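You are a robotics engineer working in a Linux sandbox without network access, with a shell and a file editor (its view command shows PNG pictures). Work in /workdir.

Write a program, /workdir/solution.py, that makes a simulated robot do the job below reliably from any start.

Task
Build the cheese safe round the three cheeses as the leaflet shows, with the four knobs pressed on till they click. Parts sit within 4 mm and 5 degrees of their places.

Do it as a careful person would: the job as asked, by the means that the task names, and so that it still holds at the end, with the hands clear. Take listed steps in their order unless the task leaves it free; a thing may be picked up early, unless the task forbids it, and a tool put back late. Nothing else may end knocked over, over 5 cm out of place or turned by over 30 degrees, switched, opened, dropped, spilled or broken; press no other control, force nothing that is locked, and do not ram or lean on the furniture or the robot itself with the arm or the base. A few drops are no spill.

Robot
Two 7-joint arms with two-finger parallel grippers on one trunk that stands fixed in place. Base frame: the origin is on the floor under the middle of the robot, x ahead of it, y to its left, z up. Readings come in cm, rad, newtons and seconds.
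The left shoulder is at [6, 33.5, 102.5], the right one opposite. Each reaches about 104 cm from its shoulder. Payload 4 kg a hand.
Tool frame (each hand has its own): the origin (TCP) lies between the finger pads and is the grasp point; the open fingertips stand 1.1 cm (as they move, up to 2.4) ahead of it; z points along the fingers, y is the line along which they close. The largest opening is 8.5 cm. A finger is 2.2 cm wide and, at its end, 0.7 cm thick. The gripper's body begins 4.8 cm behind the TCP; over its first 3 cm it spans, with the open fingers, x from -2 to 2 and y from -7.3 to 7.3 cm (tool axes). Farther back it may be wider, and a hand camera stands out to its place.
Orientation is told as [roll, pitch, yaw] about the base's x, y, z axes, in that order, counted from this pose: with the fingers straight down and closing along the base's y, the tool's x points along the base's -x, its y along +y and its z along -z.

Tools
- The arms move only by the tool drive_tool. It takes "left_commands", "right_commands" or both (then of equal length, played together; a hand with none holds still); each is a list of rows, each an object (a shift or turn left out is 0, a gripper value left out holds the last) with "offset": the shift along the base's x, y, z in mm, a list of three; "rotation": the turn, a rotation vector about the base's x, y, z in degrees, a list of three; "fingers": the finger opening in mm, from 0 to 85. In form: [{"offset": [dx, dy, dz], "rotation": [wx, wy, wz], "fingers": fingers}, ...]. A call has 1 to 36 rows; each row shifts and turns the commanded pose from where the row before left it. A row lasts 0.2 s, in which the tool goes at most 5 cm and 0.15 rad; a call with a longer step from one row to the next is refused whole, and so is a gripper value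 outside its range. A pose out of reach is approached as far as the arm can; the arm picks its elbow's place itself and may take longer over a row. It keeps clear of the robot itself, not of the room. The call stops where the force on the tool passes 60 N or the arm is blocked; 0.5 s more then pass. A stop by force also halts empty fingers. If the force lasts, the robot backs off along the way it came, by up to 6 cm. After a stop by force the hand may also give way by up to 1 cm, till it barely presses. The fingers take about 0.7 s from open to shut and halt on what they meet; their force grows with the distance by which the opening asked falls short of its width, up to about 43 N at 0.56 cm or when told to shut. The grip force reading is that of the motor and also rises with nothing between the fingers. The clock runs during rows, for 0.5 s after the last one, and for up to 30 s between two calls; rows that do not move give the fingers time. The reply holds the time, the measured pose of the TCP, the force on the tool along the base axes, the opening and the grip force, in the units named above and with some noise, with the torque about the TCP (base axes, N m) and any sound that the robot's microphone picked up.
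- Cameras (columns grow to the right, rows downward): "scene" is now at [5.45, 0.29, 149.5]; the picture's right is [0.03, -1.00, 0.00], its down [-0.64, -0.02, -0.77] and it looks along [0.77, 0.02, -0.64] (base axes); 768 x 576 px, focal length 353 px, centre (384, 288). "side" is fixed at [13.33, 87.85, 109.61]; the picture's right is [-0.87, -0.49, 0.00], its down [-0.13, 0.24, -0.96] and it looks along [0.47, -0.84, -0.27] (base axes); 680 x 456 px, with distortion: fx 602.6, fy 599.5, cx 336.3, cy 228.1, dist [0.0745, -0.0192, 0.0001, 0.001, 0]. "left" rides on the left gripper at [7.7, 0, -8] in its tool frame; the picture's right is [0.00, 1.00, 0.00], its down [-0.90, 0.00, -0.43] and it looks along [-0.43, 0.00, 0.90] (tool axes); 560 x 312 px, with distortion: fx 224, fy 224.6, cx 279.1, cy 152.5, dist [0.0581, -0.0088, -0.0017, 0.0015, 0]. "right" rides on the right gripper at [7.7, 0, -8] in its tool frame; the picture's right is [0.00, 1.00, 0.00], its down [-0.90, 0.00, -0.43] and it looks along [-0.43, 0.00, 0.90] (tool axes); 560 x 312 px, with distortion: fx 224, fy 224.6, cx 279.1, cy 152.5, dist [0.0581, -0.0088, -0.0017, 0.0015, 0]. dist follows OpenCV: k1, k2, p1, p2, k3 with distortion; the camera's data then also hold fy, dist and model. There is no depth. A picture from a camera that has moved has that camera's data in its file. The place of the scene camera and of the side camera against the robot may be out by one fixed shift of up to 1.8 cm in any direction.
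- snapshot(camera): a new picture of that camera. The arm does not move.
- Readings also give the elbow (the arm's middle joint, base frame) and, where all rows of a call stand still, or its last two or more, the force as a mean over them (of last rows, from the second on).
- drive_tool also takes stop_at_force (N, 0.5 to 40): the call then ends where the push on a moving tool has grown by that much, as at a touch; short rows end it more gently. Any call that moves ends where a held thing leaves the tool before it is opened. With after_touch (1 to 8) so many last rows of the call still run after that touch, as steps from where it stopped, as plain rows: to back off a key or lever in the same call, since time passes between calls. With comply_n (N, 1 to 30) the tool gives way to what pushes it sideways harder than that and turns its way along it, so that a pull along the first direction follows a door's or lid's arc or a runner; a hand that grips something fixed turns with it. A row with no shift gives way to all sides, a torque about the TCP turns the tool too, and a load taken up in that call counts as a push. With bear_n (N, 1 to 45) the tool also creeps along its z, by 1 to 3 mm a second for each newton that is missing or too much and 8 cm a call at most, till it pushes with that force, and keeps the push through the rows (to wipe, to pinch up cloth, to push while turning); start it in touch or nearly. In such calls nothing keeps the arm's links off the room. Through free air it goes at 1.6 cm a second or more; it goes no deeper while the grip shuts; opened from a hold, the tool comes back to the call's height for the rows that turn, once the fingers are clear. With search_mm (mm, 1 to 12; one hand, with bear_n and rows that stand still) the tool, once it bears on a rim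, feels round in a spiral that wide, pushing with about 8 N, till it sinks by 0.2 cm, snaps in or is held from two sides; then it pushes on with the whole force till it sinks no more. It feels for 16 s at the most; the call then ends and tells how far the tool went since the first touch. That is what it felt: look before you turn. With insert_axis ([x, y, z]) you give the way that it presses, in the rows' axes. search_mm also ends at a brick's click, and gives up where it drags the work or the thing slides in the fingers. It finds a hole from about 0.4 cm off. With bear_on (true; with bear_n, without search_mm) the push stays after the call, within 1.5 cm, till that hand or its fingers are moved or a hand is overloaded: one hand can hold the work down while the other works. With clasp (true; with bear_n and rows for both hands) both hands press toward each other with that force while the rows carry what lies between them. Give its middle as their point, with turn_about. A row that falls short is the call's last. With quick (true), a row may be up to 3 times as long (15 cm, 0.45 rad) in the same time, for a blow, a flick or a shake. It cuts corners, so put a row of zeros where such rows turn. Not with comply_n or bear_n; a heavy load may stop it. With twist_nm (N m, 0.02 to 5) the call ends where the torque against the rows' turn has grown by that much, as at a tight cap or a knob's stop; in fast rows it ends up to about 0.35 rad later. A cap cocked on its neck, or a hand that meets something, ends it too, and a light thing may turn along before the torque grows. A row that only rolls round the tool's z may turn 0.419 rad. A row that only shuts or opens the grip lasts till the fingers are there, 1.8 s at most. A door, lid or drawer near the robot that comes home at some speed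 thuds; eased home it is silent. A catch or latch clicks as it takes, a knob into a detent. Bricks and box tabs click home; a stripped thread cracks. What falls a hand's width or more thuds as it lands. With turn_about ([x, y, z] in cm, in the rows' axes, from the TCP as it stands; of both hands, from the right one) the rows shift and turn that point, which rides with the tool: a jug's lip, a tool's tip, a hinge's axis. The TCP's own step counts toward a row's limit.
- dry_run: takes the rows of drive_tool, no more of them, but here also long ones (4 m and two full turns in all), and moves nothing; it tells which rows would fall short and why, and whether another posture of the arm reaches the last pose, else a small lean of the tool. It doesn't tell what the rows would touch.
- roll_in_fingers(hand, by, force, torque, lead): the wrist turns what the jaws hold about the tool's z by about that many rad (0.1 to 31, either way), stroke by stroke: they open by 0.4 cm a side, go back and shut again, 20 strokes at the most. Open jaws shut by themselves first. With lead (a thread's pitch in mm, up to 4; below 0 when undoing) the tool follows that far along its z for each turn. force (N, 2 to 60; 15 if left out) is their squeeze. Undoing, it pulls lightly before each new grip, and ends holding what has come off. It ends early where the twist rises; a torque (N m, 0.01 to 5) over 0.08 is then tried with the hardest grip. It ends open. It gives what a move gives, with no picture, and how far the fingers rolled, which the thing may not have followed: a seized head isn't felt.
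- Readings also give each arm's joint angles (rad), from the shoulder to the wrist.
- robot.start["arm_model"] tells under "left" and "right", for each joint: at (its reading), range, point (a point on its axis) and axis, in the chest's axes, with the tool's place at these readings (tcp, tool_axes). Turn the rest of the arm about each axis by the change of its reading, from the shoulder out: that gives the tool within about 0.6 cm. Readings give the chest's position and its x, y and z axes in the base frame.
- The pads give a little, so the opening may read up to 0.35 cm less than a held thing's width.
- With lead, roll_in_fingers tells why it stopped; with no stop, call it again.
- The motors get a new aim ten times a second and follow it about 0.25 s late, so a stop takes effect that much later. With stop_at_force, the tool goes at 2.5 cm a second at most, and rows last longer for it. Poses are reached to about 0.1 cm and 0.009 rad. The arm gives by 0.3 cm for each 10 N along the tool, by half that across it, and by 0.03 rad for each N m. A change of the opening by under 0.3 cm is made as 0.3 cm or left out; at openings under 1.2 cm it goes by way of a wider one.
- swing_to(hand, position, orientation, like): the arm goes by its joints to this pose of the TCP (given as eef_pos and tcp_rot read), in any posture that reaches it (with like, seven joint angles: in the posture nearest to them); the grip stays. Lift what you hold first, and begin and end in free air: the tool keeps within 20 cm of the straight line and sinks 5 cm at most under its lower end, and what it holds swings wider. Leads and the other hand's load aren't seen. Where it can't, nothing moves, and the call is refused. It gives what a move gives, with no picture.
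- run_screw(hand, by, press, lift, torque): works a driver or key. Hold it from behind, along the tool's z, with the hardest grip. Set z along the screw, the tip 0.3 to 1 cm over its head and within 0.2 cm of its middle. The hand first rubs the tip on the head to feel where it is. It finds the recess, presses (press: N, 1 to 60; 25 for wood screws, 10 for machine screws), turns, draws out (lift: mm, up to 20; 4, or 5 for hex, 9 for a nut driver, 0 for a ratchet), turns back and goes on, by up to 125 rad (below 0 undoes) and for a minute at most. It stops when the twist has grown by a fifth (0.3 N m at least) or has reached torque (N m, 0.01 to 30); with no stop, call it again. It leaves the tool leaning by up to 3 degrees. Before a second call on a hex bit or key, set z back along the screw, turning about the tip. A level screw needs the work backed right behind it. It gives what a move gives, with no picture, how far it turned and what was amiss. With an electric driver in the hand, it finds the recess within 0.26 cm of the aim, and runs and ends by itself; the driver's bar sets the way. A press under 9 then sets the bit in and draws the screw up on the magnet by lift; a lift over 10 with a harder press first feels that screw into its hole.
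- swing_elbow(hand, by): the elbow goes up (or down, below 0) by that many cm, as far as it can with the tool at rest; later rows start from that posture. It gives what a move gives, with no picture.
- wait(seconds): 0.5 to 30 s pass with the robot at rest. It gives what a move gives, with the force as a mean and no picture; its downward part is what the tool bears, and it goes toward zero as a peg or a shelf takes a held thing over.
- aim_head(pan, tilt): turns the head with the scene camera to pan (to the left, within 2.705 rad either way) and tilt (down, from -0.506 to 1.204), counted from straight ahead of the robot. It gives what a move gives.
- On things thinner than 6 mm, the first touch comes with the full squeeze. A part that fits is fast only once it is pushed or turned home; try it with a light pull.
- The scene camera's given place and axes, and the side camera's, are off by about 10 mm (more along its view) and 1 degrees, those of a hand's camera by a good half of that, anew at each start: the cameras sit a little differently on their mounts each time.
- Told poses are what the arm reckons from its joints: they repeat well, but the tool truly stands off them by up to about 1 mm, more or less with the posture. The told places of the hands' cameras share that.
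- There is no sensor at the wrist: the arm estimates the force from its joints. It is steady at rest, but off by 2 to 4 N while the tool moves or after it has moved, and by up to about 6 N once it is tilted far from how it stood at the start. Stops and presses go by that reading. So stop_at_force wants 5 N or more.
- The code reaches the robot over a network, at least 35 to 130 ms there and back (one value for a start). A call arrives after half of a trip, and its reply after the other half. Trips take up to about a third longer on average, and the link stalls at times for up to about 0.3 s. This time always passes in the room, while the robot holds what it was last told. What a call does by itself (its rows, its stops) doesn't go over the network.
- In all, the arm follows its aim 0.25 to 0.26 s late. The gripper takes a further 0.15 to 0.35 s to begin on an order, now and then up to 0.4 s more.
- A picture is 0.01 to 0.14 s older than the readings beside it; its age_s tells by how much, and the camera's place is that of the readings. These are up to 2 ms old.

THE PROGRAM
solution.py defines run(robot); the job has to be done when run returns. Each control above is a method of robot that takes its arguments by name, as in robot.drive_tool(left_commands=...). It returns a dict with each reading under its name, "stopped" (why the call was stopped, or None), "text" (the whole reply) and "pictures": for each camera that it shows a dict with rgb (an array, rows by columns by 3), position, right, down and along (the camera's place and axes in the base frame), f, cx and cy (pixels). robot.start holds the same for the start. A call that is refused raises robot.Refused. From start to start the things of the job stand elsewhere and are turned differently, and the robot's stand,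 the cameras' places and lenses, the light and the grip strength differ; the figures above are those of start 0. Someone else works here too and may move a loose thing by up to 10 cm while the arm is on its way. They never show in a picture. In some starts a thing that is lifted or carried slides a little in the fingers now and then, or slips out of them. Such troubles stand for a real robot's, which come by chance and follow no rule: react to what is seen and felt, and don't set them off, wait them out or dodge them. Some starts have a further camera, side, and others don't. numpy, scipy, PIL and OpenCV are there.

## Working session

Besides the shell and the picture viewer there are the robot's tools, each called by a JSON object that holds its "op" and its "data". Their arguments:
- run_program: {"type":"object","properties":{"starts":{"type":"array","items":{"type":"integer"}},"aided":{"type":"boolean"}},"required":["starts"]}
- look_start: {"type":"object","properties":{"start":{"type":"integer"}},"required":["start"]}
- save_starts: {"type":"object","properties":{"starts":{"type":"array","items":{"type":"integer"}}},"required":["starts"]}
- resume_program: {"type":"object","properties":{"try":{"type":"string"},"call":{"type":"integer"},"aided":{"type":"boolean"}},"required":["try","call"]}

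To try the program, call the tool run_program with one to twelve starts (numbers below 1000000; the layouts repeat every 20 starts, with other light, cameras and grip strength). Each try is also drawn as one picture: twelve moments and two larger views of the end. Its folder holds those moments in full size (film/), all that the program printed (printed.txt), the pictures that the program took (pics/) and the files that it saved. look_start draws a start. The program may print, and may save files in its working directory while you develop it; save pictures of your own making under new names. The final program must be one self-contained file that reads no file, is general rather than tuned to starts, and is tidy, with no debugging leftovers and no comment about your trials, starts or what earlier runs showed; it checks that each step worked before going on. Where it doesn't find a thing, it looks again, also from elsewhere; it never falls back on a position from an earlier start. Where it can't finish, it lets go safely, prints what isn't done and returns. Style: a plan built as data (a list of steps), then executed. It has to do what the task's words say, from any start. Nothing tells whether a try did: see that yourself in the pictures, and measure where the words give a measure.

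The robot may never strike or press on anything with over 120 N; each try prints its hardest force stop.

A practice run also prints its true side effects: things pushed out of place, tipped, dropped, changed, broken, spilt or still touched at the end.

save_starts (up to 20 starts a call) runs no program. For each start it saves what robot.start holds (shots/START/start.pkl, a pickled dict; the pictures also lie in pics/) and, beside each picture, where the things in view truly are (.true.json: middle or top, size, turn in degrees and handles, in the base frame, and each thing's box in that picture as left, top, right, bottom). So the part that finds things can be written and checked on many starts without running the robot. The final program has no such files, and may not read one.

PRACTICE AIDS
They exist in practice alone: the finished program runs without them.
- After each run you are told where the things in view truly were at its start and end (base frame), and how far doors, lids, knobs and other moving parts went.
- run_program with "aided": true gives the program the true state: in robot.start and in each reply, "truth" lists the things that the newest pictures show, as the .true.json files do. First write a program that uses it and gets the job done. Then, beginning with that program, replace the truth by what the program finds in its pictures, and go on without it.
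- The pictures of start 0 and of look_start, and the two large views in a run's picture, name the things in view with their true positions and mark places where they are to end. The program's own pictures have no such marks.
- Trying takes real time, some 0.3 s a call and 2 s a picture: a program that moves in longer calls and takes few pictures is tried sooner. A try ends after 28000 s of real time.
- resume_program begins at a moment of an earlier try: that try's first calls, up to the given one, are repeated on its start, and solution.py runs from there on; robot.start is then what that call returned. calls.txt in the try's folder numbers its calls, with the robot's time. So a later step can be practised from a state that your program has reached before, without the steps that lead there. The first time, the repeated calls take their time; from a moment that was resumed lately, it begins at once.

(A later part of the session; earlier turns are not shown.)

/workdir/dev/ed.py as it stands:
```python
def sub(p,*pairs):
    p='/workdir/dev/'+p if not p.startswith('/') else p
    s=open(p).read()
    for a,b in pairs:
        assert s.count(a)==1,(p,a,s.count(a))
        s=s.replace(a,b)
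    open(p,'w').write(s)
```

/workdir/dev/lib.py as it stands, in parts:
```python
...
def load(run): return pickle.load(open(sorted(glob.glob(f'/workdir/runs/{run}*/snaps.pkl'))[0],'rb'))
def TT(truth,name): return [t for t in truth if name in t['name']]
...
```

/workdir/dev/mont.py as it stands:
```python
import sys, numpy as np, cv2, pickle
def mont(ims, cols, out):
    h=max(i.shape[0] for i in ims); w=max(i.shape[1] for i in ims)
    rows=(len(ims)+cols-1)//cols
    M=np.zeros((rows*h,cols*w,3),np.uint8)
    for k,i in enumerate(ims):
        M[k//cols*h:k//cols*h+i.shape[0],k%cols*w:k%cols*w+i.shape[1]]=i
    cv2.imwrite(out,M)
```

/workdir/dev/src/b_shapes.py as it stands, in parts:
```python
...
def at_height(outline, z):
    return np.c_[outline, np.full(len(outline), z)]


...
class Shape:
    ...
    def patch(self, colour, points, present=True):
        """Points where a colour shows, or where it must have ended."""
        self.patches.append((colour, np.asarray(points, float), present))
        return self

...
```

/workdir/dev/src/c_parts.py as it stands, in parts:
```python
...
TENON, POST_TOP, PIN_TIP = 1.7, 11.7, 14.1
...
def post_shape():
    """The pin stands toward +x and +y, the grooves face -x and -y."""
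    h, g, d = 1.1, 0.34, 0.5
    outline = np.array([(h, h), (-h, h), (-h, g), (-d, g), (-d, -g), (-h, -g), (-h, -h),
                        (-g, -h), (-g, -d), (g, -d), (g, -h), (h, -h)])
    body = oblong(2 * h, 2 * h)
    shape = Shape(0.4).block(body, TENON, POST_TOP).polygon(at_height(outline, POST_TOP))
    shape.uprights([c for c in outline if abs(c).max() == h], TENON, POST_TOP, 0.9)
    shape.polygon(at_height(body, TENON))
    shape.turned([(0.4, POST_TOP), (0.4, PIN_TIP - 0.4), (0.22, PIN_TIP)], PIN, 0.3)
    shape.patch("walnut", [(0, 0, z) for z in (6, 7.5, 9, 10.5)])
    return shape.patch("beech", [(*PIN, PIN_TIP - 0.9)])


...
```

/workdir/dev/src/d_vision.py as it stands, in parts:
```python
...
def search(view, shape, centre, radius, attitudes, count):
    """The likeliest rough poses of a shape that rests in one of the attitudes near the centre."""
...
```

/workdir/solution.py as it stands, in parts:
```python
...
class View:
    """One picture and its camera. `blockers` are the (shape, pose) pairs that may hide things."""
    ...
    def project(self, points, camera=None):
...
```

```bash
cd /workdir && ls; ls shots/0 shots/0/pics; ls runs | tr '\n' ' '; cat dev/ov.py dev/bench.py dev/t13.py dev/sum.py; python3 -c "
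import json
t=json.load(open('shots/0/pics/000_scene.true.json'))
print(str(t)[:1500])"
```

```text
dev
pics
runs
shots
solution.py
start0
view
shots/0:
pics
start.pkl

shots/0/pics:
000_left.json
000_left.png
000_left.true.json
000_right.json
000_right.png
000_right.true.json
000_scene.json
000_scene.png
000_scene.true.json
000_side.json
000_side.png
000_side.true.json
002_start10 003_start10 004_start10 005_start10 007_start4 008_start31 009_start31 010_start1 010_start3 010_start5 010_start6 011_start10 011_start18 012_start31 013_start31 014_start31 015_start31 016_start31 017_start31 018_start31 019_start31 020_start31 021_start31 022_start31 023_start31 024_start0 024_start10 024_start3 024_start5 025_start0 026_start0 027_start5 028_start0 028_start10 028_start17 028_start2 028_start3 028_start5 """ov.py scale cols RUN:idx[:kind][:truth] ... overlays of the program's belief (taken from the NEXT picture's record) or of the truth"""
import sys; sys.path.insert(0,'/workdir/dev')
from lib import *
ims=[]; C={}
for a in sys.argv[3:]:
    f=a.split(':'); S=C.setdefault(f[0],load(f[0])); k=int(f[1]); p=S[k]; q=S[min(k+1,len(S)-1)]
    v=View(p,p['mount'])
    items=[(n,T) for n,T in q['loose']]+[(n,q['floor']@T) for n,T in q['built']]+([('floor',q['floor'])] if q['floor'] is not None else [])
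    if 'truth' in f: items=truthposes(p['truth'])
    if 'held' in p and 'truth' not in f: items.append((p['held'][0],toolpose(p)@p['held'][2]))
    if len(f)>2 and f[2]: items=[x for x in items if x[0] in f[2].split(',')]
    ims.append(overlay(v,[(SHAPES[n],T) for n,T in items],sc=float(sys.argv[1]),label=a[4:]))
mont(ims,int(sys.argv[2]),'/workdir/view/a.png')
"""benchmark of recognise on recorded approach / stock pictures"""
import sys,time,re; sys.path.insert(0,'/workdir/dev')
from t13 import *
from multiprocessing import Pool
def cases(runs):
    out=[]
    for r in runs:
      for d in sorted(glob.glob(f'/workdir/runs/{r}*')):
        for l in open(d+'/log.txt'):
            m=re.match(r'\s+p(\d+) recognise (\w+)',l)
            if m: out.append((d.split('/')[-1],int(m[1]),m[2]))
    return out
_C={}
def get(run,k):
    if run not in _C: _C.clear(); _C[run]=pickle.load(open(f'/workdir/runs/{run}/snaps.pkl','rb'))
    return _C[run][k],_C[run]
def err(kind,pose,T):
    top=(0,0,kind.hold); d=apply(pose,top)-apply(T,top); per=180 if kind is GOUDA else kind.period
    return np.linalg.norm(d[:2]),abs(wrap(yaw_of(pose)-yaw_of(T),per)) if per else 0
def one(c):
    run,k,name=c; p,S=get(run,k); kind=KINDS[name]; j,v,T=mk(p)
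    if not p['truth']: return None
    tr=[P for n,P in truthposes(p['truth']) if n==name and P[2,3]<74.8]
    if not tr: return None
    t=time.time(); mine=[q for q in j.loose if q.kind is kind]
    if mine:
        part=min(mine,key=lambda q:apart(q.pose,T@shift(z=8))); tr=[min(tr,key=lambda P:apart(P,part.pose))]
        found=APPROACH(j,v,part); mode='near'
    else:
        j.loose=[q for q in j.loose]; ctr=apply(v.camera,(0,0,30))
        found=j.recognise(v,kind,ctr,24,kind.count); mode='far'
    t=time.time()-t; res=[]
    for P in tr:
        s=min(found,key=lambda s:apart(s.pose,P),default=None)
        e=err(kind,s.pose,P) if s else (9,0)
        bad=e[0]>0.4 or e[1]>5
        ts=''
        if bad:
            with v.among(j.bodies([part] if mine else [])): f=judge(v,kind.shape,P,kind.wobble,kind.period==0) if 'judge' in globals() else fit([v],kind.shape,P,[.5,.5,.1,kind.wobble,kind.wobble,4])
            ts='true %.2f'%f.support
        res.append((run,k,name,mode,bad,e,s.support if s else 0,ts,t))
    return res
def APPROACH(j,v,part): return j.see_part(v,part) if hasattr(j,'see_part') else j.recognise(v,part.kind,part.pose[:3,3],1.8,without=[part])
if __name__=='__main__':
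    kinds=sys.argv[1].split(','); C=[c for c in cases(sys.argv[2:]) if kinds==['all'] or c[2] in kinds]
    with Pool(2) as P: R=[x for r in P.map(one,C,8) if r for x in r]
    for x in R:
        if x[4]: print(x[0],x[1],x[2],x[3],'err %.2f %.0f sup %.2f'%(*x[5],x[6]),x[7])
    for name in KINDS:
        for mode in('near','far'):
            X=[x for x in R if x[2]==name and x[3]==mode]; G=[x for x in X if not x[4]]
            if G: print(name,mode,len(X),'bad',len(X)-len(G),'sup min %.2f med %.2f'%(min(x[6] for x in G),np.median([x[6] for x in G])),'err med %.2f max %.2f yaw max %.1f'%(np.median([x[5][0] for x in G]),max(x[5][0] for x in G),max(x[5][1] for x in G)),'t %.1f'%np.mean([x[8] for x in X]))
import sys,time; sys.path.insert(0,'/workdir/dev')
from lib import *
class J(Job):
    def __init__(s,p):
        s.floor=p['floor']; s.loose=[Part(KINDS[n],T) for n,T in p['loose']]; s.built=[Part(KINDS[n],T) for n,T in p['built']]
def mk(p):
    T=toolpose(p); return J(p),View(p,p['mount'],[(finger_shape(p['last'][p['cam']+'_width']),T)]),T
def ps(T): return '(%.2f %.2f %.2f y%.1f t%.1f)'%(*T[:3,3],yaw_of(T),tilt_of(T))
if __name__=='__main__':
  S=load('024_start3'); ims=[]
  for k in (36,37,38):
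    p=S[k]; j,v,T=mk(p); bl=[(SHAPES[p['held'][0]],T@p['held'][2])] if 'held' in p else []
    print(k,ps(j.floor),TT(p['truth'],'floor')[0]['centre'],TT(p['truth'],'floor')[0]['yaw'])
    for r in (0,1):
        j.floor=p['floor']; t=time.time(); j.see_safe(v,r,bl); print(r,ps(j.floor),time.time()-t)
        if k>36: ims.append(overlay(v,[(FLOOR.shape,j.floor)]+[(q.kind.shape,j.floor@q.pose) for q in j.frame()],sc=1.7,label='%d r%d'%(k,r)))
  mont(ims,2,'/workdir/view/a.png')
"""sum.py RUN : what is unusual in the logs"""
import sys,glob,re
for f in sorted(glob.glob(f'/workdir/runs/{sys.argv[1]}*/log.txt')):
    L=open(f).read().split('\n'); print('##',f.split('/')[-2],[l for l in L if 'calls' in l][-1:], 'swings',sum("'by'" in l for l in L),'snaps',sum('snap' in l for l in L))
    step=''; ch=[]; sq=0
    for l in L:
        out=None
        if l.startswith('=='): step=re.sub(r'put in the |  \(.*','',l[3:]); sq=0
        elif 'TROUBLE' in l or 'Error' in l or 'leant' in l or 'thud' in l: out=l
        elif 'stopped in' in l and 'changed by as much' not in l: out=l
        elif 'squeeze' in l:
            sq+=1
            if float(re.search(r'F (\S+)',l)[1])>3.3 and ' 0.000' not in l or sq==6: out=l
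        elif ' inspect ' in l:
            m=re.search(r'\[(.*?)\] (\S+)',l); v=[float(x) for x in m[1].replace('|','').split()]
            if any(k in step for k in('camem','wedge','gouda')): ch.append('%.2f,%.2f,%.1f(%d)'%(v[0],v[1],v[5],sq))
            if max(abs(v[0]),abs(v[1]))>0.2 or abs(v[2])>0.25 or float(m[2])<0.55 or max(map(abs,v[3:]))>2: out=l.split('[(')[0]
        elif ' held [' in l:
            m=re.search(r'\[(.*?)\] (.*)',l); v=[float(x) for x in m[1].replace('|','').split()]
            if max(map(abs,v[:3]))>0.3 or max(map(abs,v[3:]))>2 or max(map(float,m[2].split()))<0.45: out=l
        elif ' safe ' in l:
            if 'False' in l or float(re.search(r'\) (\S+)',l)[1])<0.55: out=l.split('[(')[0]
        elif 'recognise' in l and '[]' in l: out=l
        elif 'TRUTH' in l: out=l
        if out: print('  ',step,'|',re.sub(r'\s+',' ',out)[:int(sys.argv[2]) if len(sys.argv)>2 else 170])
    print('   cheeses',*ch)
{'time_s': 0.0, 'things': [{'name': 'cheese safe floor', 'centre': [67.4, 3.0, 75.3], 'size': [19.0, 19.0, 2.6], 'yaw': -104.0, 'tilt': 0, 'foot_top_z': [74.0, 76.6], 'box': [333, 319, 419, 391]}, {'name': 'grooved post', 'centre': [58.7, -20.6, 81.4], 'size': [2.2, 2.2, 14.1], 'yaw': -92.0, 'tilt': 0, 'foot_top_z': [74.4, 88.5], 'box': [466, 344, 483, 383]}, {'name': 'grooved post', 'centre': [58.5, -25.8, 81.4], 'size': [2.2, 2.2, 14.1], 'yaw': -2.0, 'tilt': 0, 'foot_top_z': [74.4, 88.5], 'box': [487, 345, 506, 384]}, {'name': 'grooved post', 'centre': [58.3, -31.0, 81.4], 'size': [2.2, 2.2, 14.1], 'yaw': -92.0, 'tilt': 0, 'foot_top_z': [74.4, 88.5], 'box': [508, 346, 529, 385]}, {'name': 'grooved post', 'centre': [58.2, -36.2, 81.4], 'size': [2.2, 2.2, 14.1], 'yaw': -2.0, 'tilt': 0, 'foot_top_z': [74.4, 88.5], 'box': [529, 347, 552, 386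]}, {'name': 'gauze panel', 'centre': [64.5, -28.6, 79.3], 'size': [13.2, 0.5, 9.8], 'yaw': -92.0, 'tilt': 0, 'foot_top_z': [74.4, 84.2], 'box': [475, 339, 532, 367]}, {'name': 'gauze panel', 'centre': [68.5, -28.7, 79.3], 'size': [13.2, 0.5, 9.8], 'yaw': -92.0, 'tilt': 0, 'foot_top_z': [74.4, 84.2], 'box': [470, 327, 528, 355]}, {'name': 'gauze panel', 'centre': [72.5, -28.9, 79.3], 'size': [13.2, 0.5, 9.8], 'yaw': -92.0, 'tilt': 0, 'foot_top_z': [74.4, 84.2], 'box': [468, 316, 524, 342]}, {'name': 'sliding gauze door', 'centre': [76.8, -29.0, 81.1], 'size': [13.2, 0.5, 13.4], 'yaw': -92.0, 'tilt': 3, 'foot_top_z': [74.4, 87.8], 'box': [466
```

View /workdir/start0/pics/000_scene.png

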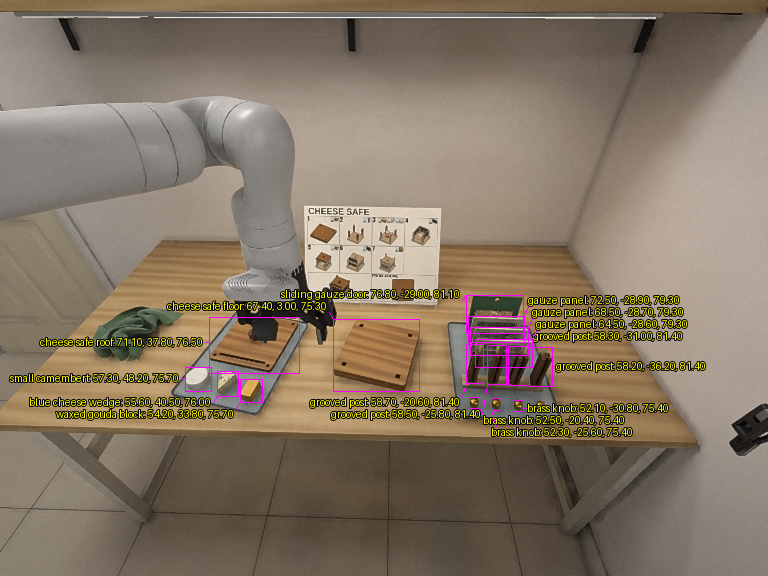

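```bash
cd /workdir && cat dev/lib.py; cat dev/leaf3.py | head -40; python3 -c "
import json
t=json.load(open('shots/0/pics/000_scene.true.json'))
print([x['name'] for x in t['things']]); print([k for k in t])"; ls runs/008_start31 runs/008_start31/pics | head -40
```

```text
import glob, pickle, sys, os
for f in sorted(glob.glob('/workdir/dev/src/*.py')): exec(compile(open(f).read(),f,'exec'))
sys.path.insert(0,'/workdir/dev')
from mont import mont
np.set_printoptions(precision=3,suppress=True,linewidth=200)
def load(run): return pickle.load(open(sorted(glob.glob(f'/workdir/runs/{run}*/snaps.pkl'))[0],'rb'))
def TT(truth,name): return [t for t in truth if name in t['name']]
def toolpose(p):
    h=p['cam']; T=shift(*p['last'][h+'_eef_pos']); T[:3,:3]=Rotation.from_euler('xyz',p['last'][h+'_tcp_rot']).as_matrix()@np.diag([-1.,1,-1]); return T
def tpose(t,dyaw=90): return shift(*t['centre'][:2],t['foot_top_z'][0])@turn(z=t['yaw']+dyaw)
def overlay(v,items,sc=2,crop=None,pad=25,flip=True,label=None):
    im=v.image[:,:,::-1].clip(0,255).astype(np.uint8); px=[v.edges(s,T)[1] for s,T in items]; o=np.zeros(2)
    if crop:
        a=np.concatenate(px) if sum(map(len,px)) else v.size[None]/2; c=(a.min(0)+a.max(0))/2 if crop is True or len(crop)==2 else np.array(crop[2:]); wh=(a.max(0)-a.min(0)+2*pad) if crop is True else np.array(crop[:2])
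        wh=np.minimum(wh,v.size).astype(int); o=np.clip(c-wh/2,0,v.size-wh).astype(int); im=im[o[1]:o[1]+wh[1],o[0]:o[0]+wh[0]]
    im=cv2.resize(im,None,fx=sc,fy=sc,interpolation=cv2.INTER_CUBIC)
    for k,a in enumerate(px):
        for q in a: cv2.circle(im,tuple((((q-o+.5)*sc-.5)*16).astype(int).tolist()),20,[(0,255,0),(255,255,0),(255,0,255),(0,0,255)][k%4],-1,cv2.LINE_AA,4)
    if flip and v.size[1]==312: im=im[::-1,::-1].copy()
    if label is not None: cv2.putText(im,str(label),(5,18),0,.55,(0,255,255),1)
    return im
NAMES={'floor':'floor','post':'post','panel':'panel','door':'door','knob':'knob','roof':'roof','camembert':'camembert','wedge':'wedge','gouda':'gouda'}
def truthposes(T):
    out=[]
    for k in NAMES:
        for t in TT(T,k):
            P=tpose(t,0 if k in('post','wedge','gouda','camembert') else 90)
            if k=='door' and t['tilt']==3: P=P@shift(-.35)@turn(y=3)
            out.append((k,P))
    return out
SHAPES={k.name:k.shape for k in PARTS+(FLOOR,)}
KINDS={k.name:k for k in PARTS+(FLOOR,)}
exec(open('dev/leaf.py').read().split("for name,k")[0])
from scipy.ndimage import map_coordinates
from scipy.optimize import minimize
def seg(a,b,n=12): return np.linspace(np.array(a,float),np.array(b,float),n+2)[1:-1]
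def proj(m,P):
    M=np.r_[m[:8],m[8:11]*1e-3,1].reshape(3,4); h=np.c_[P,np.ones(len(P))]@M.T; return h[:,:2]/h[:,2:]
def floor(s,hb,w=1.1):
    L=[((-8,-9.5,0),(8,-9.5,0)),((-8,-9.5,0),(0,-9.5,0)),((9.5,-8,0),(9.5,8,0)),((9.5,-8,0),(9.5,0,0)),((-9.5,.5,0),(-9.5,7,0)),((-8,-9.5,-2.6),(5,-9.5,-2.6)),((9.5,-5,-2.6),(9.5,8,-2.6))]
    for cx,cy in ((-s,-s),(s,-s)):
        L+=[((cx-w,cy-w,0),(cx+w,cy-w,0)),((cx-w,cy-w,hb),(cx+w,cy-w,hb)),((cx-w,cy-w,0),(cx-w,cy-w,hb)),((cx+w,cy-w,0),(cx+w,cy-w,hb))]
    L+=[((s+w,-s-w,0),(s+w,-s+w,0)),((s+w,-s+w,0),(s+w,-s+w,hb*.6))]
    return L
def floor3(s,hb,w=1.1):
    return floor(s,hb)+[((s+w,s-w,0),(s+w,s+w,0)),((s+w,s-w,0),(s+w,s-w,hb)),((s+w,s+w,0),(s+w,s+w,hb)),((s-w,s-w,0),(s-w,s-w,hb)),((-s-w,s-w,3),(-s-w,s-w,hb)),((-s+w,s+w,3),(-s+w,s+w,hb)),((-2.5,9.5,0),(-1,9.5,0)),((3.2,9.5,0),(4.2,9.5,0))]
def gouda(x,y,z,a):
    R=np.array([[np.cos(a),-np.sin(a),0],[np.sin(a),np.cos(a),0],[0,0,1]]); f=lambda p:R@np.array(p)+[x,y,z]
    A,B,H=2.3,1.4,2.6
    return [(f(p),f(q)) for p,q in (((-A,-B,H),(A,-B,H)),((A,-B,H),(A,B,H)),((-A,-B,H),(-A,B,H)),((-A,-B,0),(-A,-B,H)),((A,-B,0),(A,-B,H)),((A,-B,0),(A,B,0)),((-A,-B,0),(-1,-B,0)))]
def cam(x,y,z,r=2.7):
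    t=np.radians(np.arange(0,361,15)); P=np.c_[x+r*np.cos(t),y+r*np.sin(t),0*t+z+2.6]
    return list(zip(P[:-1],P[1:]))
def wedge(x,y,z,a):
    R=np.array([[np.cos(a),-np.sin(a),0],[np.sin(a),np.cos(a),0],[0,0,1]]); f=lambda p:R@np.array(p)+[x,y,z]
    A,B,H=1.8,2.6,3.2
    return [(f(p),f(q)) for p,q in (((-.15,-B,H),(-A,B-.25,H)),((.15,-B,H),(A,B-.25,H)),((-A,B-.25,H),(0,B,H)),((A,B-.25,H),(0,B,H)),((A,B-.25,0),(A,B-.25,H)))]
def pts(L): return np.vstack([seg(*l) for l in L])
def refine(g,fn,x0,sc):
    x=np.array(x0,float); sc=np.array(sc,float)
    for sg in (8,4,2):
        G=cv2.GaussianBlur(g,(0,0),sg)-cv2.GaussianBlur(g,(0,0),sg+8)
        def c(d):
            uv=fn(x+d*sc); return map_coordinates(G,[uv[:,1],uv[:,0]],order=1).mean()
        x=x+minimize(c,np.zeros(len(x)),method='Powell',options={'xtol':1e-2,'direc':np.eye(len(x))*.3}).x*sc
    return x
s=7.2;w=1.1;hb=10
C=[((-s-w,-s-w,0),(130,848)),((-s+w,-s-w,0),(212,875)),((-s-w,-s-w,hb),(135,540)),((-s+w,-s-w,hb),(212,567)),((s-w,-s-w,0),(655,1048)),((s+w,-s-w,0),(738,1076)),((s+w,-s+w,0),(785,1027)),((s-w,-s-w,hb),(657,738)),((s+w,-s-w,hb),(738,762)),((s-w,s-w,0),(957,697)),((s+w,s-w,0),(1035,727)),((s+w,s+w,0),(1083,678)),((s-w,s-w,hb),(955,393)),((s+w,s-w,hb),(1033,421)),((s+w,s+w,hb),(1079,372)),((-s-w,s-w,hb),(435,200)),((-s+w,s-w,hb),(515,228)),((-s+w,s+w,hb),(562,177))]
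P=np.array([c_[0] for c_ in C]); U=np.array([c_[1] for c_ in C],float)
r=least_squares(lambda m:(proj(m,P)-U).ravel(),np.r_[36,21,0,600,13,-23,-31,770,0,0,0]); m0=r.x; print(np.abs(r.fun).max())
out=[]
for name,k,u,v in (('3',0,.62,.29),('4',4,.86,.29),('4',5,.86,.29)):
['cheese safe floor', 'grooved post', 'grooved post', 'grooved post', 'grooved post', 'gauze panel', 'gauze panel', 'gauze panel', 'sliding gauze door', 'small camembert', 'blue cheese wedge', 'waxed gouda block', 'cheese safe roof', 'brass knob', 'brass knob', 'brass knob']
['time_s', 'things']
runs/008_start31:
calls.txt
film
film.png
pics
printed.txt
snaps.pkl
solution.py

runs/008_start31/pics:
000_left.json
000_left.png
000_right.json
000_right.png
000_scene.json
000_scene.png
000_side.json
000_side.png
005_left.json
005_left.png
008_left.json
008_left.png
011_left.json
011_left.png
015_left.json
015_left.png
018_left.json
018_left.png
021_left.json
021_left.png
025_left.json
025_left.png
028_left.json
028_left.png
032_left.json
032_left.png
035_left.json
035_left.png
039_left.json
039_left.png
```

```bash
cd /workdir && cat > dev/t14.py <<'E'
import sys; sys.path.insert(0,'/workdir/dev')
from lib import *
import json
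ims=[]
for s in range(20):
    best=None
    for ss in (s,s+20):
        st=pickle.load(open(f'shots/{ss}/start.pkl','rb')); p=st['pictures']['scene']; v=View(p)
        t=json.load(open(f'shots/{ss}/pics/000_scene.true.json'))['things']; f=TT(t,'floor')
        if not f: continue
        c=np.array(f[0]['centre'])+(24,0,8); px=v.project(c[None])[0].astype(int)
        im=cv2.copyMakeBorder(p['rgb'][:,:,::-1],200,200,200,200,0)[px[1]+200-75:px[1]+200+55,px[0]+200-130:px[0]+200+130].copy()
        cv2.putText(im,str(ss),(2,12),0,.45,(0,0,255),1); best=im; break
    ims.append(best)
mont(ims,5,'view/a.png')
E
python3 dev/t14.py; tail -30 runs/008_start31/solution.py | cut -c1-200
```

```text
def run(robot):
    g=Rig(robot)
    sc=robot.start['pictures']['scene']
    BL=onz(sc,310,217.7,74); BR=onz(sc,470.7,221.7,74)
    e=(BR-BL)/np.linalg.norm(BR-BL); back=np.cross([0,0,1],e); c=(BL+BR)/2
    up=back*np.sin(np.radians(28))+np.array([0,0,np.cos(np.radians(28))])
    n=np.cross(e,up); print(BL,BR,n)
    yaw=np.degrees(np.arctan2(back[1],back[0]))
    def P(u,v): return c+e*(u-.5)*42+up*(1-v)*29.7
    g.move('right',[45,-35,105])
    R=rz(yaw)@ry(-70)@R0
    for (u,v) in [(0.62,0.28),(0.86,0.28),(0.38,0.28),(0.14,0.56),(0.73,0.6)]:
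      for j in range(4):
        t=P(u,v)
        eye=t+n*10.8-up*(3.5+0.43*j)+e*0.37*(j%2)
        g.move('left',eye-R@CAM,R)
        g.last=robot.wait(seconds=0.5)
        g.snap('left','leaf')
    g.move('left',[55,15,103],R0)
    for k in range(4):
        r=robot.wait(seconds=0.5); print(r['left_eef_pos'],r['left_tcp_rot'],r['left_force'])
    for k in range(6):
        s=(-1)**k
        r=robot.drive_tool(left_commands=[{'offset':[-40*s,20*s,-10*s],'rotation':[0,0,5*s]}]*3); print('mv',r['clock'],r['left_eef_pos'],r['left_tcp_rot'],r['left_force'])
        for j in range(2):
            r=robot.wait(seconds=0.5); print('   ',r['clock'],r['left_eef_pos'],r['left_tcp_rot'],r['left_force'])
    for k in range(8):
        s=1 if k<4 else -1
        r=robot.drive_tool(left_commands=[{'offset':[0.5*s,0,0]}]); print('small',r['clock'],r['left_eef_pos'],r['left_tcp_rot'],r['left_force'])
    g.dump()
```

View /workdir/view/a.png

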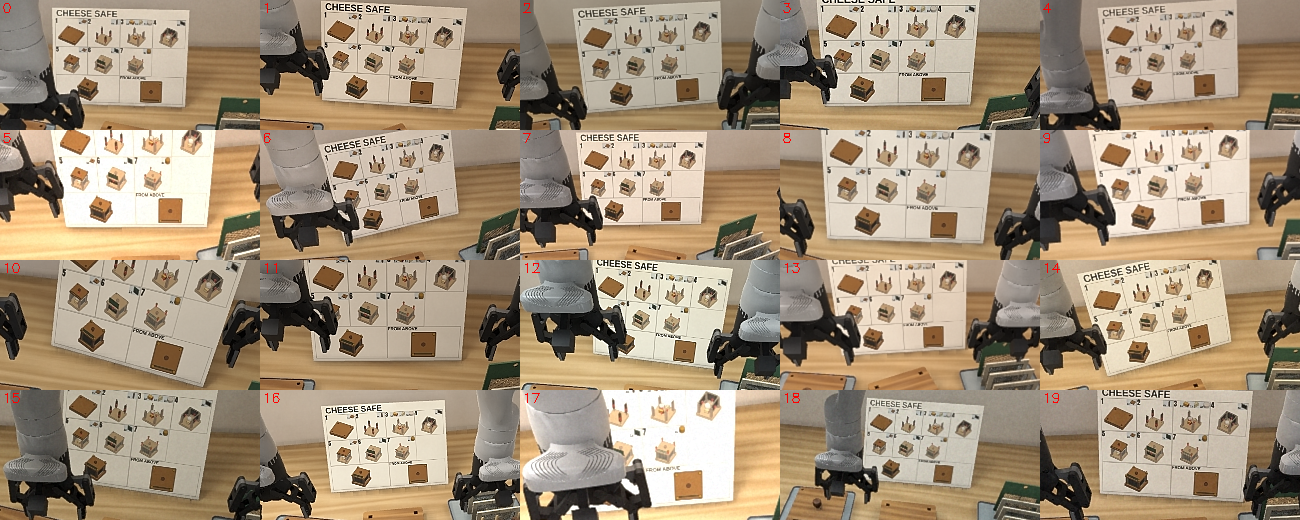

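```bash
cd /workdir && cat > dev/t14.py <<'E'
import sys; sys.path.insert(0,'/workdir/dev')
from lib import *
import json
def crop(ss):
    st=pickle.load(open(f'shots/{ss}/start.pkl','rb')); p=st['pictures']['scene']; v=View(p)
    t=json.load(open(f'shots/{ss}/pics/000_scene.true.json'))['things']; f=TT(t,'floor')
    if not f: return None
    c=np.array(f[0]['centre'])+(24,0,8); px=v.project(c[None])[0].astype(int)
    return cv2.resize(cv2.copyMakeBorder(p['rgb'][:,:,::-1],200,200,200,200,0)[px[1]+200-115:px[1]+200+65,px[0]+200-140:px[0]+200+140],None,fx=4,fy=4,interpolation=cv2.INTER_CUBIC)
ref=crop(3); sift=cv2.SIFT_create(); m=np.zeros(ref.shape[:2],np.uint8); m[160:570,270:880]=255
k0,d0=sift.detectAndCompute(ref,m); ims=[]
for s in range(20):
    best=(0,None)
    for ss in (s,s+20):
        im=crop(ss)
        if im is None: continue
        k,d=sift.detectAndCompute(im,None); M=[a for a,b in cv2.BFMatcher().knnMatch(d0,d,k=2) if a.distance<.8*b.distance]
        if len(M)<8: continue
        H,inl=cv2.findHomography(np.float32([k[a.trainIdx].pt for a in M]),np.float32([k0[a.queryIdx].pt for a in M]),cv2.RANSAC,4)
        if inl.sum()>best[0]: best=(inl.sum(),cv2.warpPerspective(im,H,ref.shape[1::-1]))
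    im=cv2.resize(best[1][210:345,585:875],None,fx=.9,fy=.9); cv2.putText(im,str(s),(2,12),0,.45,(0,0,255),1); ims.append(im)
mont(ims,5,'view/a.png')
E
python3 dev/t14.py
```

```text
(no output)
```

View /workdir/view/a.png

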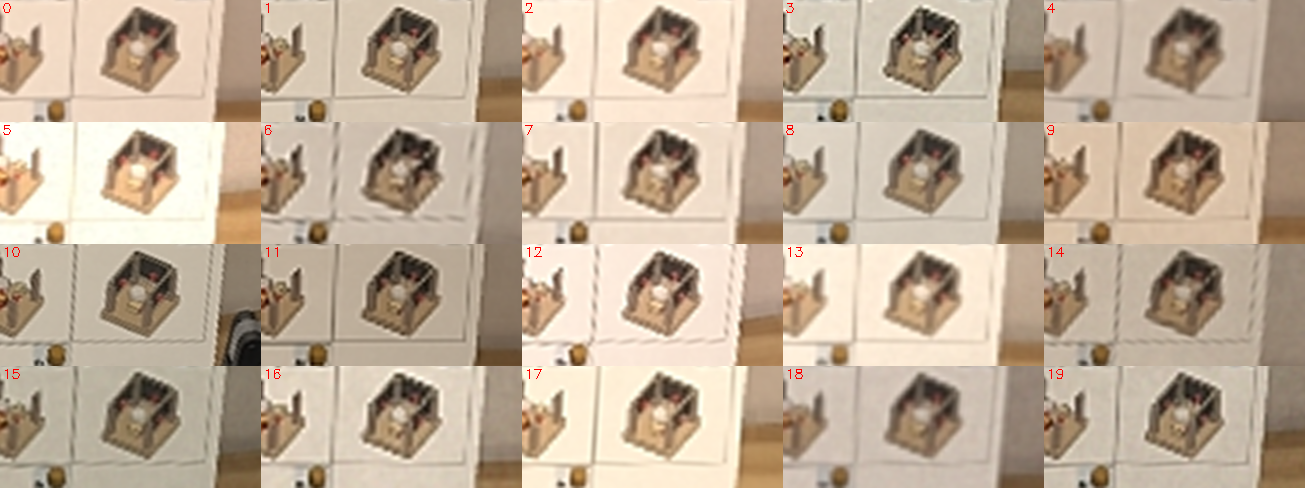

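```bash
cd /workdir && cat dev/ed.py && python3 - <<'E'
import sys; sys.path.insert(0,'dev')
from ed import sub
sub('src/c_parts.py',('''    shape.patch("walnut", [(0, 0, z) for z in (6, 7.5, 9, 10.5)])
''','''    shape.patch("walnut", at_height([(0.75, -0.75), (-0.75, 0.75), (-0.75, -0.75), (-0.1, -0.1)], POST_TOP))
'''))
E
OMP_NUM_THREADS=1 python3 dev/bench.py post 024 028 019
```

```text
def sub(p,*pairs):
    p='/workdir/dev/'+p if not p.startswith('/') else p
    s=open(p).read()
    for a,b in pairs:
        assert s.count(a)==1,(p,a,s.count(a))
        s=s.replace(a,b)
    open(p,'w').write(s)
024_start3 15 post far err 5.20 91 sup 0.82 true 0.84
028_start2 17 post far err 5.24 90 sup 0.80 true 0.76
post near 40 bad 0 sup min 0.66 med 0.79 err med 0.13 max 0.21 yaw max 2.3 t 0.2
post far 36 bad 2 sup min 0.70 med 0.77 err med 0.13 max 0.27 yaw max 1.8 t 0.9
```

```bash
cd /workdir && cat runs/028_start3/printed.txt | tail -5; tail -32 runs/028_start3/log.txt | cut -c1-260; tail -14 runs/028_start3/calls.txt | cut -c1-250
```

```text
EXC RuntimeError('slip') put in the camembert
  File "solution.py", line 1254, in put_in
    self.line_up(grasp)
    ~~~~~~~~~~~~^^^^^^^
  File "solution.py", line 1224, in line_up
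    arm.travel(arm.within_reach(at_level(stand, max(height, stand[2, 3])) if not (sure and low) else stand), height)
    ~~~~~~~~~~^^^^^^^^^^^^^^^^^^^^^^^^^^^^^^^^^^^^^^^^^^^^^^^^^^^^^^^^^^^^^^^^^^^^^^^^^^^^^^^^^^^^^^^^^^^^^^^^^^^^^^
  File "solution.py", line 846, in travel
    self.go(self.within_reach(at_level(start, height)))
    ~~~~~~~^^^^^^^^^^^^^^^^^^^^^^^^^^^^^^^^^^^^^^^^^^^^
  File "solution.py", line 817, in go
    stopped = self.drive(rows[:LEG])
  File "solution.py", line 782, in drive
    self.check_grip()
    ~~~~~~~~~~~~~~~^^
  File "solution.py", line 797, in check_grip
    raise Slipped(f"the {self.side} hand lost its part")
<run_path>.Slipped: the left hand lost its part

During handling of the above exception, another exception occurred:

Traceback (most recent call last):
  File "solution.py", line 1489, in run
    try: _run(robot)
         ~~~~^^^^^^^
  File "solution.py", line 1400, in run
    job.recover(trouble)
    ~~~~~~~~~~~^^^^^^^^^
  File "solution.py", line 1320, in recover
    raise RuntimeError('slip')
RuntimeError: slip

elbows 37.9 52.79 calls 253 real 219
240 336.6 s wait
241 337.6 s drive_tool
242 338.7 s wait
243 339.9 s wait
244 341.3 s drive_tool
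245 342.4 s wait
246 343.5 s wait
247 344.6 s wait
248 345.7 s wait
249 346.5 s drive_tool
250 348.9 s drive_tool
251 351.1 s drive_tool
252 352.2 s wait
253 352.3 s snapshot
```

```bash
cd /workdir && grep -n -A14 "== put in the camembert" runs/028_start3/log.txt | cut -c1-330; grep -h "held \[" runs/02[48]*/log.txt | awk '{print}' | python3 -c "
import sys,re
for l in sys.stdin:
    m=re.search(r'\[(.*?)\] (.*)',l); v=[float(x) for x in m[1].replace('|','').split()]
    if max(map(abs,v[:3]))>0.25 or max(map(abs,v[3:]))>1.5: print(l.strip())"
```

```text
87:== put in the camembert  (call 224, 198 s real)
88-  choose (40.19 35.52 74.38 y-0.0 t0.0) pick h-135 lean 0 pitch 0 -> h-131 cost 0.0
89-  p34 recognise camembert ['(40.25 35.69 74.26 y-0.0 t0.0)0.76'] | 0.76 0.33 0.30 0.22 0.17
90-    #231 t326 l {'stop_at_force': 12} [40.22, 35.71, 77.08] F [-0.6, 1.0, -0.3] w 7.12 0.1  
91-    squeeze #235 5.225 -> w 5.29 F 0.9 [40.22, 35.7, 77.11]
92-    squeeze #240 5.215 -> w 5.29 F 1.2 [40.22, 35.7, 77.11]
93-    #245 t342 r {'seconds': 0.5} [37.61, -41.85, 107.98] F [-0.1, 1.3, -1.4] w 8.52 0.1  {'heard': 'thud'}
94-  TROUBLE Slipped('the left hand lost its part')
95-Traceback (most recent call last):
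96-  File "solution.py", line 1396, in run
97-    step.action(job, *step.arguments)
98-    ~~~~~~~~~~~^^^^^^^^^^^^^^^^^^^^^^
99-  File "solution.py", line 1483, in act
100-    try: return getattr(Job,st.action.__name__)(job,*a)
101-                ~~~~~~~~~~~~~~~~~~~~~~~~~~~~~~~^^^^^^^^
p22 held [-0.02 0.24 -1.12 | 1.5 0.2 0.1] 0.46 0.50 0.47 0.64
p23 held [-0.02 -0.28 -0.77 | -1.5 0.1 -0.1] 0.64 0.68 0.86 0.86
p43 held [0.37 0.05 -0.17 | -0.0 -1.6 0.2] 0.92 0.49 0.32 0.35
p59 held [-0.06 -0.31 0.12 | -1.1 0.0 -0.4] 0.69 0.64 0.61 0.62
```

```bash
cd /workdir && for f in runs/02[78]*/log.txt; do echo -n "$(basename $(dirname $f)): "; grep "squeeze" $f | grep -v " 0.000 " | awk '{printf "%s>%s/%s ", $3,$6,$8}'; echo; done; for r in 025 026; do echo $r; cat runs/${r}_start0/log.txt | grep -v "^ *#\|==" | cut -c1-110 | head -60; done
```

```text
027_start5: 
028_start0: 
028_start10: 5.225>5.28/1.2 5.125>5.18/1.6 2.725>2.75/1.1 
028_start17: 
028_start2: 5.225>5.29/1.0 5.125>5.21/1.3 2.725>2.77/0.8 2.715>2.80/0.6 2.705>2.77/1.7 
028_start3: 5.225>5.29/0.9 5.215>5.29/1.2 
028_start5: 5.225>5.24/0.8 5.215>5.24/0.4 5.205>5.24/0.1 5.185>5.24/0.1 5.165>5.20/1.1 5.125>5.20/1.5 2.725>2.76/1.2 
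025
  choose (54.19 33.79 74.39 y168.3 t0.0) pick h-12 lean 0 pitch 0 -> h76 cost 0.2
  p0 recognise gouda ['(54.15 33.75 74.39 y168.0 t0.0)0.87'] | 0.87 0.61 0.27 0.27 0.26
    settle 0 [-0.01 -0.02 -0.04] J [-0.1  0.7 -0.1  1.7  0.1  0.7  0.1]
    settle 1 [ 0.06 -0.01  0.06] J [-0.1  0.8 -0.1  1.7  0.1  0.7  0.1]
2.8 (2.84, 0.0, 1.3, '') (2.84, 0.0) (2.84, 0.0) 3.64
2.76 (2.75, 1.1, 1.3, '') (2.75, 1.2) (2.75, 1.6) 3.64
2.76 (2.81, 0.9, 1.2, '') (2.81, 0.6) (2.81, 1.3) 3.56
2.72 (2.75, 2.1, 1.1, '') (2.75, 1.8) (2.75, 1.7) 3.64
2.72 (2.75, 1.0, 1.3, '') (2.75, 1.5) (2.75, 0.6) 3.64
2.72 (2.81, 0.9, 1.2, '') (2.81, 1.0) (2.81, 0.7) 3.6
2.72 (2.75, 2.2, 1.2, '') (2.75, 2.0) (2.75, 1.9) 3.64
2.7 (2.75, 0.7, 1.5, '') (2.75, 1.3) (2.75, 0.5) 3.64
2.7 (2.72, 2.5, 1.2, '') (2.72, 2.9) (2.72, 2.6) 3.64
2.7 (2.75, 0.9, 1.2, '') (2.75, 1.1) (2.75, 1.5) 3.64
2.7 (2.81, 0.6, 1.3, '') (2.81, 1.3) (2.81, 1.2) 3.56
2.68 (2.75, 2.0, 1.1, '') (2.75, 2.0) (2.75, 2.4) 3.64
2.68 (2.75, 1.5, 1.6, '') (2.75, 0.8) (2.75, 1.2) 3.64
2.68 (2.72, 2.4, 1.2, '') (2.72, 3.0) (2.72, 2.1) 3.6
2.68 (2.75, 1.9, 1.2, '') (2.75, 1.4) (2.75, 1.5) 3.64
2.68 (2.72, 2.4, 1.3, '') (2.72, 2.5) (2.72, 3.1) 3.6
2.68 (2.75, 1.6, 1.2, '') (2.75, 1.7) (2.75, 1.2) 3.64
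2.66 (2.72, 2.5, 1.2, '') (2.72, 2.6) (2.72, 2.6) 3.6
2.66 (2.65, 0.1, 2.2, 'nd): the held thing left the tool; ') (2.68, 0.0) (2.68, 0.1) 3.67
2.66 (2.68, 0.0, 1.2, '') (2.68, 0.0) (2.68, 0.0) 3.67
2.66 (2.68, 0.0, 1.3, '') (2.68, 0.0) (2.68, 0.1) 3.67
2.66 (2.68, 0.1, 1.2, '') (2.68, 0.1) (2.68, 0.1) 3.67
2.66 (2.68, 0.0, 1.2, '') (2.68, 0.1) (2.68, 0.0) 3.67
2.64 (2.68, 0.1, 1.2, '') (2.68, 0.0) (2.68, 0.1) 3.67
2.64 (2.68, 0.0, 1.3, '') (2.68, 0.0) (2.68, 0.0) 3.67
2.64 (2.68, 0.1, 1.3, '') (2.68, 0.0) (2.68, 0.1) 3.67
2.64 (2.68, 0.1, 1.2, '') (2.68, 0.1) (2.68, 0.1) 3.67
2.64 (2.68, 0.0, 1.2, '') (2.68, 0.0) (2.68, 0.0) 3.67
2.62 (2.68, 0.1, 1.4, '') (2.68, 0.1) (2.68, 0.0) 3.67
2.62 (2.65, 0.1, 1.3, '') (2.65, 0.0) (2.65, 0.0) 3.67
2.62 (2.65, 0.1, 1.3, '') (2.65, 0.0) (2.65, 0.1) 3.67
2.62 (2.65, 0.0, 1.3, '') (2.65, 0.0) (2.65, 0.1) 3.67
2.7 (2.65, 0.0, 1.0, '') (2.65, 0.1) (2.65, 0.1) 3.67
2.7 (2.65, 0.0, 1.3, '') (2.65, 0.1) (2.65, 0.0) 3.67
Traceback (most recent call last):
  File "solution.py", line 1428, in run
    try: _run(robot)
         ~~~~^^^^^^^
  File "solution.py", line 1340, in run
    step.action(job, *step.arguments)
    ~~~~~~~~~~~^^^^^^^^^^^^^^^^^^^^^^
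  File "solution.py", line 1422, in act
    try: return getattr(Job,st.action.__name__)(job,*a)
                ~~~~~~~~~~~~~~~~~~~~~~~~~~~~~~~^^^^^^^^
  File "solution.py", line 1222, in build_in
    self.pick(self.approach(kind, seat))
    ~~~~~~~~~^^^^^^^^^^^^^^^^^^^^^^^^^^^
  File "solution.py", line 1138, in pick
    if not arm.take(kind.width, kind.squeeze):
           ~~~~~~~~^^^^^^^^^^^^^^^^^^^^^^^^^^
  File "solution.py", line 1442, in _take
    raise RuntimeError('end')
RuntimeError: end

calls 301 real 297
026
  choose (57.22 48.21 74.34 y-0.0 t0.0) pick h-0 lean 0 pitch 0 -> h-14 cost 0.0
  p0 recognise camembert ['(57.24 48.11 74.49 y-0.0 t0.0)0.65'] | 0.65 0.27 0.20 0.19 0.15
    settle 0 [-0.01  0.04  0.01] J [-0.3  0.8 -0.1  1.5  0.1  0.8  0.2]
    settle 0 [ 0.03 -0.03 -0.06] J [-0.3  0.8 -0.1  1.5  0.1  0.8  0.2]
5.34 (5.33, 0.1, 1.2, '') (5.33, 0.1)
5.31 (5.33, 0.0, 1.1, '') (5.33, 0.0)
5.28 (5.33, 0.1, 1.2, '') (5.33, 0.0)
5.28 (5.33, 0.0, 1.2, '') (5.33, 0.1)
5.25 (5.24, 0.5, 1.3, '') (5.24, 1.4)
5.25 (5.27, 0.6, 1.3, '') (5.27, 1.1)
5.25 (5.27, 0.2, 1.2, '') (5.27, 0.3)
5.22 (5.27, 0.0, 1.3, '') (5.27, 0.0)
5.22 (5.27, 0.1, 1.1, '') (5.27, 0.0)
5.22 (5.27, 0.1, 1.2, '') (5.27, 0.0)
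5.22 (5.27, 0.2, 1.2, '') (5.27, 0.1)
5.2 (5.2, 0.9, 1.2, '') (5.24, 0.8)
5.2 (5.24, 1.2, 1.1, '') (5.24, 0.6)
5.2 (5.27, 0.8, 1.1, '') (5.27, 0.5)
5.2 (5.27, 0.4, 1.0, '') (5.27, 1.2)
5.18 (5.2, 1.4, 1.2, '') (5.2, 1.3)
5.18 (5.24, 0.9, 1.1, '') (5.24, 1.3)
5.18 (5.27, 0.5, 1.2, '') (5.24, 0.8)
5.16 (5.2, 0.7, 1.2, '') (5.2, 1.9)
5.16 (5.24, 1.2, 1.2, '') (5.24, 1.2)
5.16 (5.24, 0.9, 1.3, '') (5.24, 0.7)
5.14 (5.2, 1.5, 1.3, '') (5.2, 1.9)
5.14 (5.2, 1.0, 1.2, '') (5.24, 1.7)
5.12 (5.17, 2.2, 1.5, '') (5.17, 2.3)
5.12 (5.08, 5.3, 1.2, '') (5.08, 5.3)
5.1 (5.0, 18.3, 1.1, '') (5.11, 0.1)
5.25 (5.24, 0.2, 1.2, '') (5.24, 0.1)
5.25 (5.24, 0.1, 1.3, '') (5.24, 0.1)
5.22 (5.24, 0.1, 1.3, '') (5.24, 0.2)
  p1 held [0.00 0.00 0.00 | 0.0 0.0 0.0] 0.29 0.25 0.28 0.25
  p1 safe True (56.53 5.87 74.00 y-14.4 t0.0) 0.77 [([56.6, 5.9, 75.3], -104.0, 0)]
  p2 held [0.00 0.00 0.00 | 0.0 0.0 0.0] 0.25 0.19 0.22 0.25
  p2 safe True (56.51 5.86 74.00 y-14.5 t0.0) 0.72 [([56.6, 5.9, 75.3], -104.0, 0)]
    settle 0 [-0.03  0.01 -0.02] J [ 0.4  0.9 -0.1  1.3  0.1  1.  -0.3]
  p3 safe True (56.53 5.85 74.00 y-14.4 t0.0) 0.76 0.76 0.29 0.28 0.27 [([56.6, 5.9, 75.3], -104.0, 0)]
  p3 inspect [0.18 0.03 -0.03 | 0.0 0.1 -0.0] 0.18 [([57.2, 48.0, 75.7], -11.0, 0)]
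  choose (55.68 40.50 74.39 y-11.3 t0.0) pick h79 lean 0 pitch 0 -> h76 cost 0.0
  p4 recognise wedge ['(55.61 40.52 74.43 y-11.6 t0.0)0.80'] | 0.80 0.43 0.37 0.36 0.27
    settle 0 [ 0.04 -0.06  0.02] J [-0.   0.7  0.2  1.6 -0.2  0.8 -1. ]
    settle 1 [0.   0.03 0.02] J [-0.   0.8  0.2  1.7 -0.2  0.7 -1. ]
5.22 (5.24, 0.0, 1.3, '') (5.24, 0.1)
5.19 (5.24, 0.0, 1.3, '') (5.24, 0.1)
5.16 (5.2, 2.4, 1.3, '') (5.2, 1.8)
5.16 (5.2, 0.3, 1.3, '') (5.2, 0.5)
5.16 (5.2, 0.3, 1.3, '') (5.2, 0.5)
5.14 (5.2, 0.2, 1.4, '') (5.2, 0.0)
5.14 (5.2, 0.1, 1.2, '') (5.2, 0.0)
5.14 (5.2, 0.1, 1.0, '') (5.2, 0.0)
5.14 (5.2, 0.1, 1.2, '') (5.2, 0.1)
5.12 (5.2, 3.0, 1.2, '') (5.2, 2.5)
5.12 (5.2, 0.6, 1.2, '') (5.2, 0.7)
5.12 (5.2, 2.7, 1.3, '') (5.2, 3.4)
5.12 (5.2, 1.2, 1.3, '') (5.2, 1.2)
5.1 (5.2, 3.2, 1.3, '') (5.2, 2.8)
5.1 (5.2, 0.7, 1.2, '') (5.2, 0.4)
5.1 (5.2, 3.3, 1.0, '') (5.2, 3.5)
```

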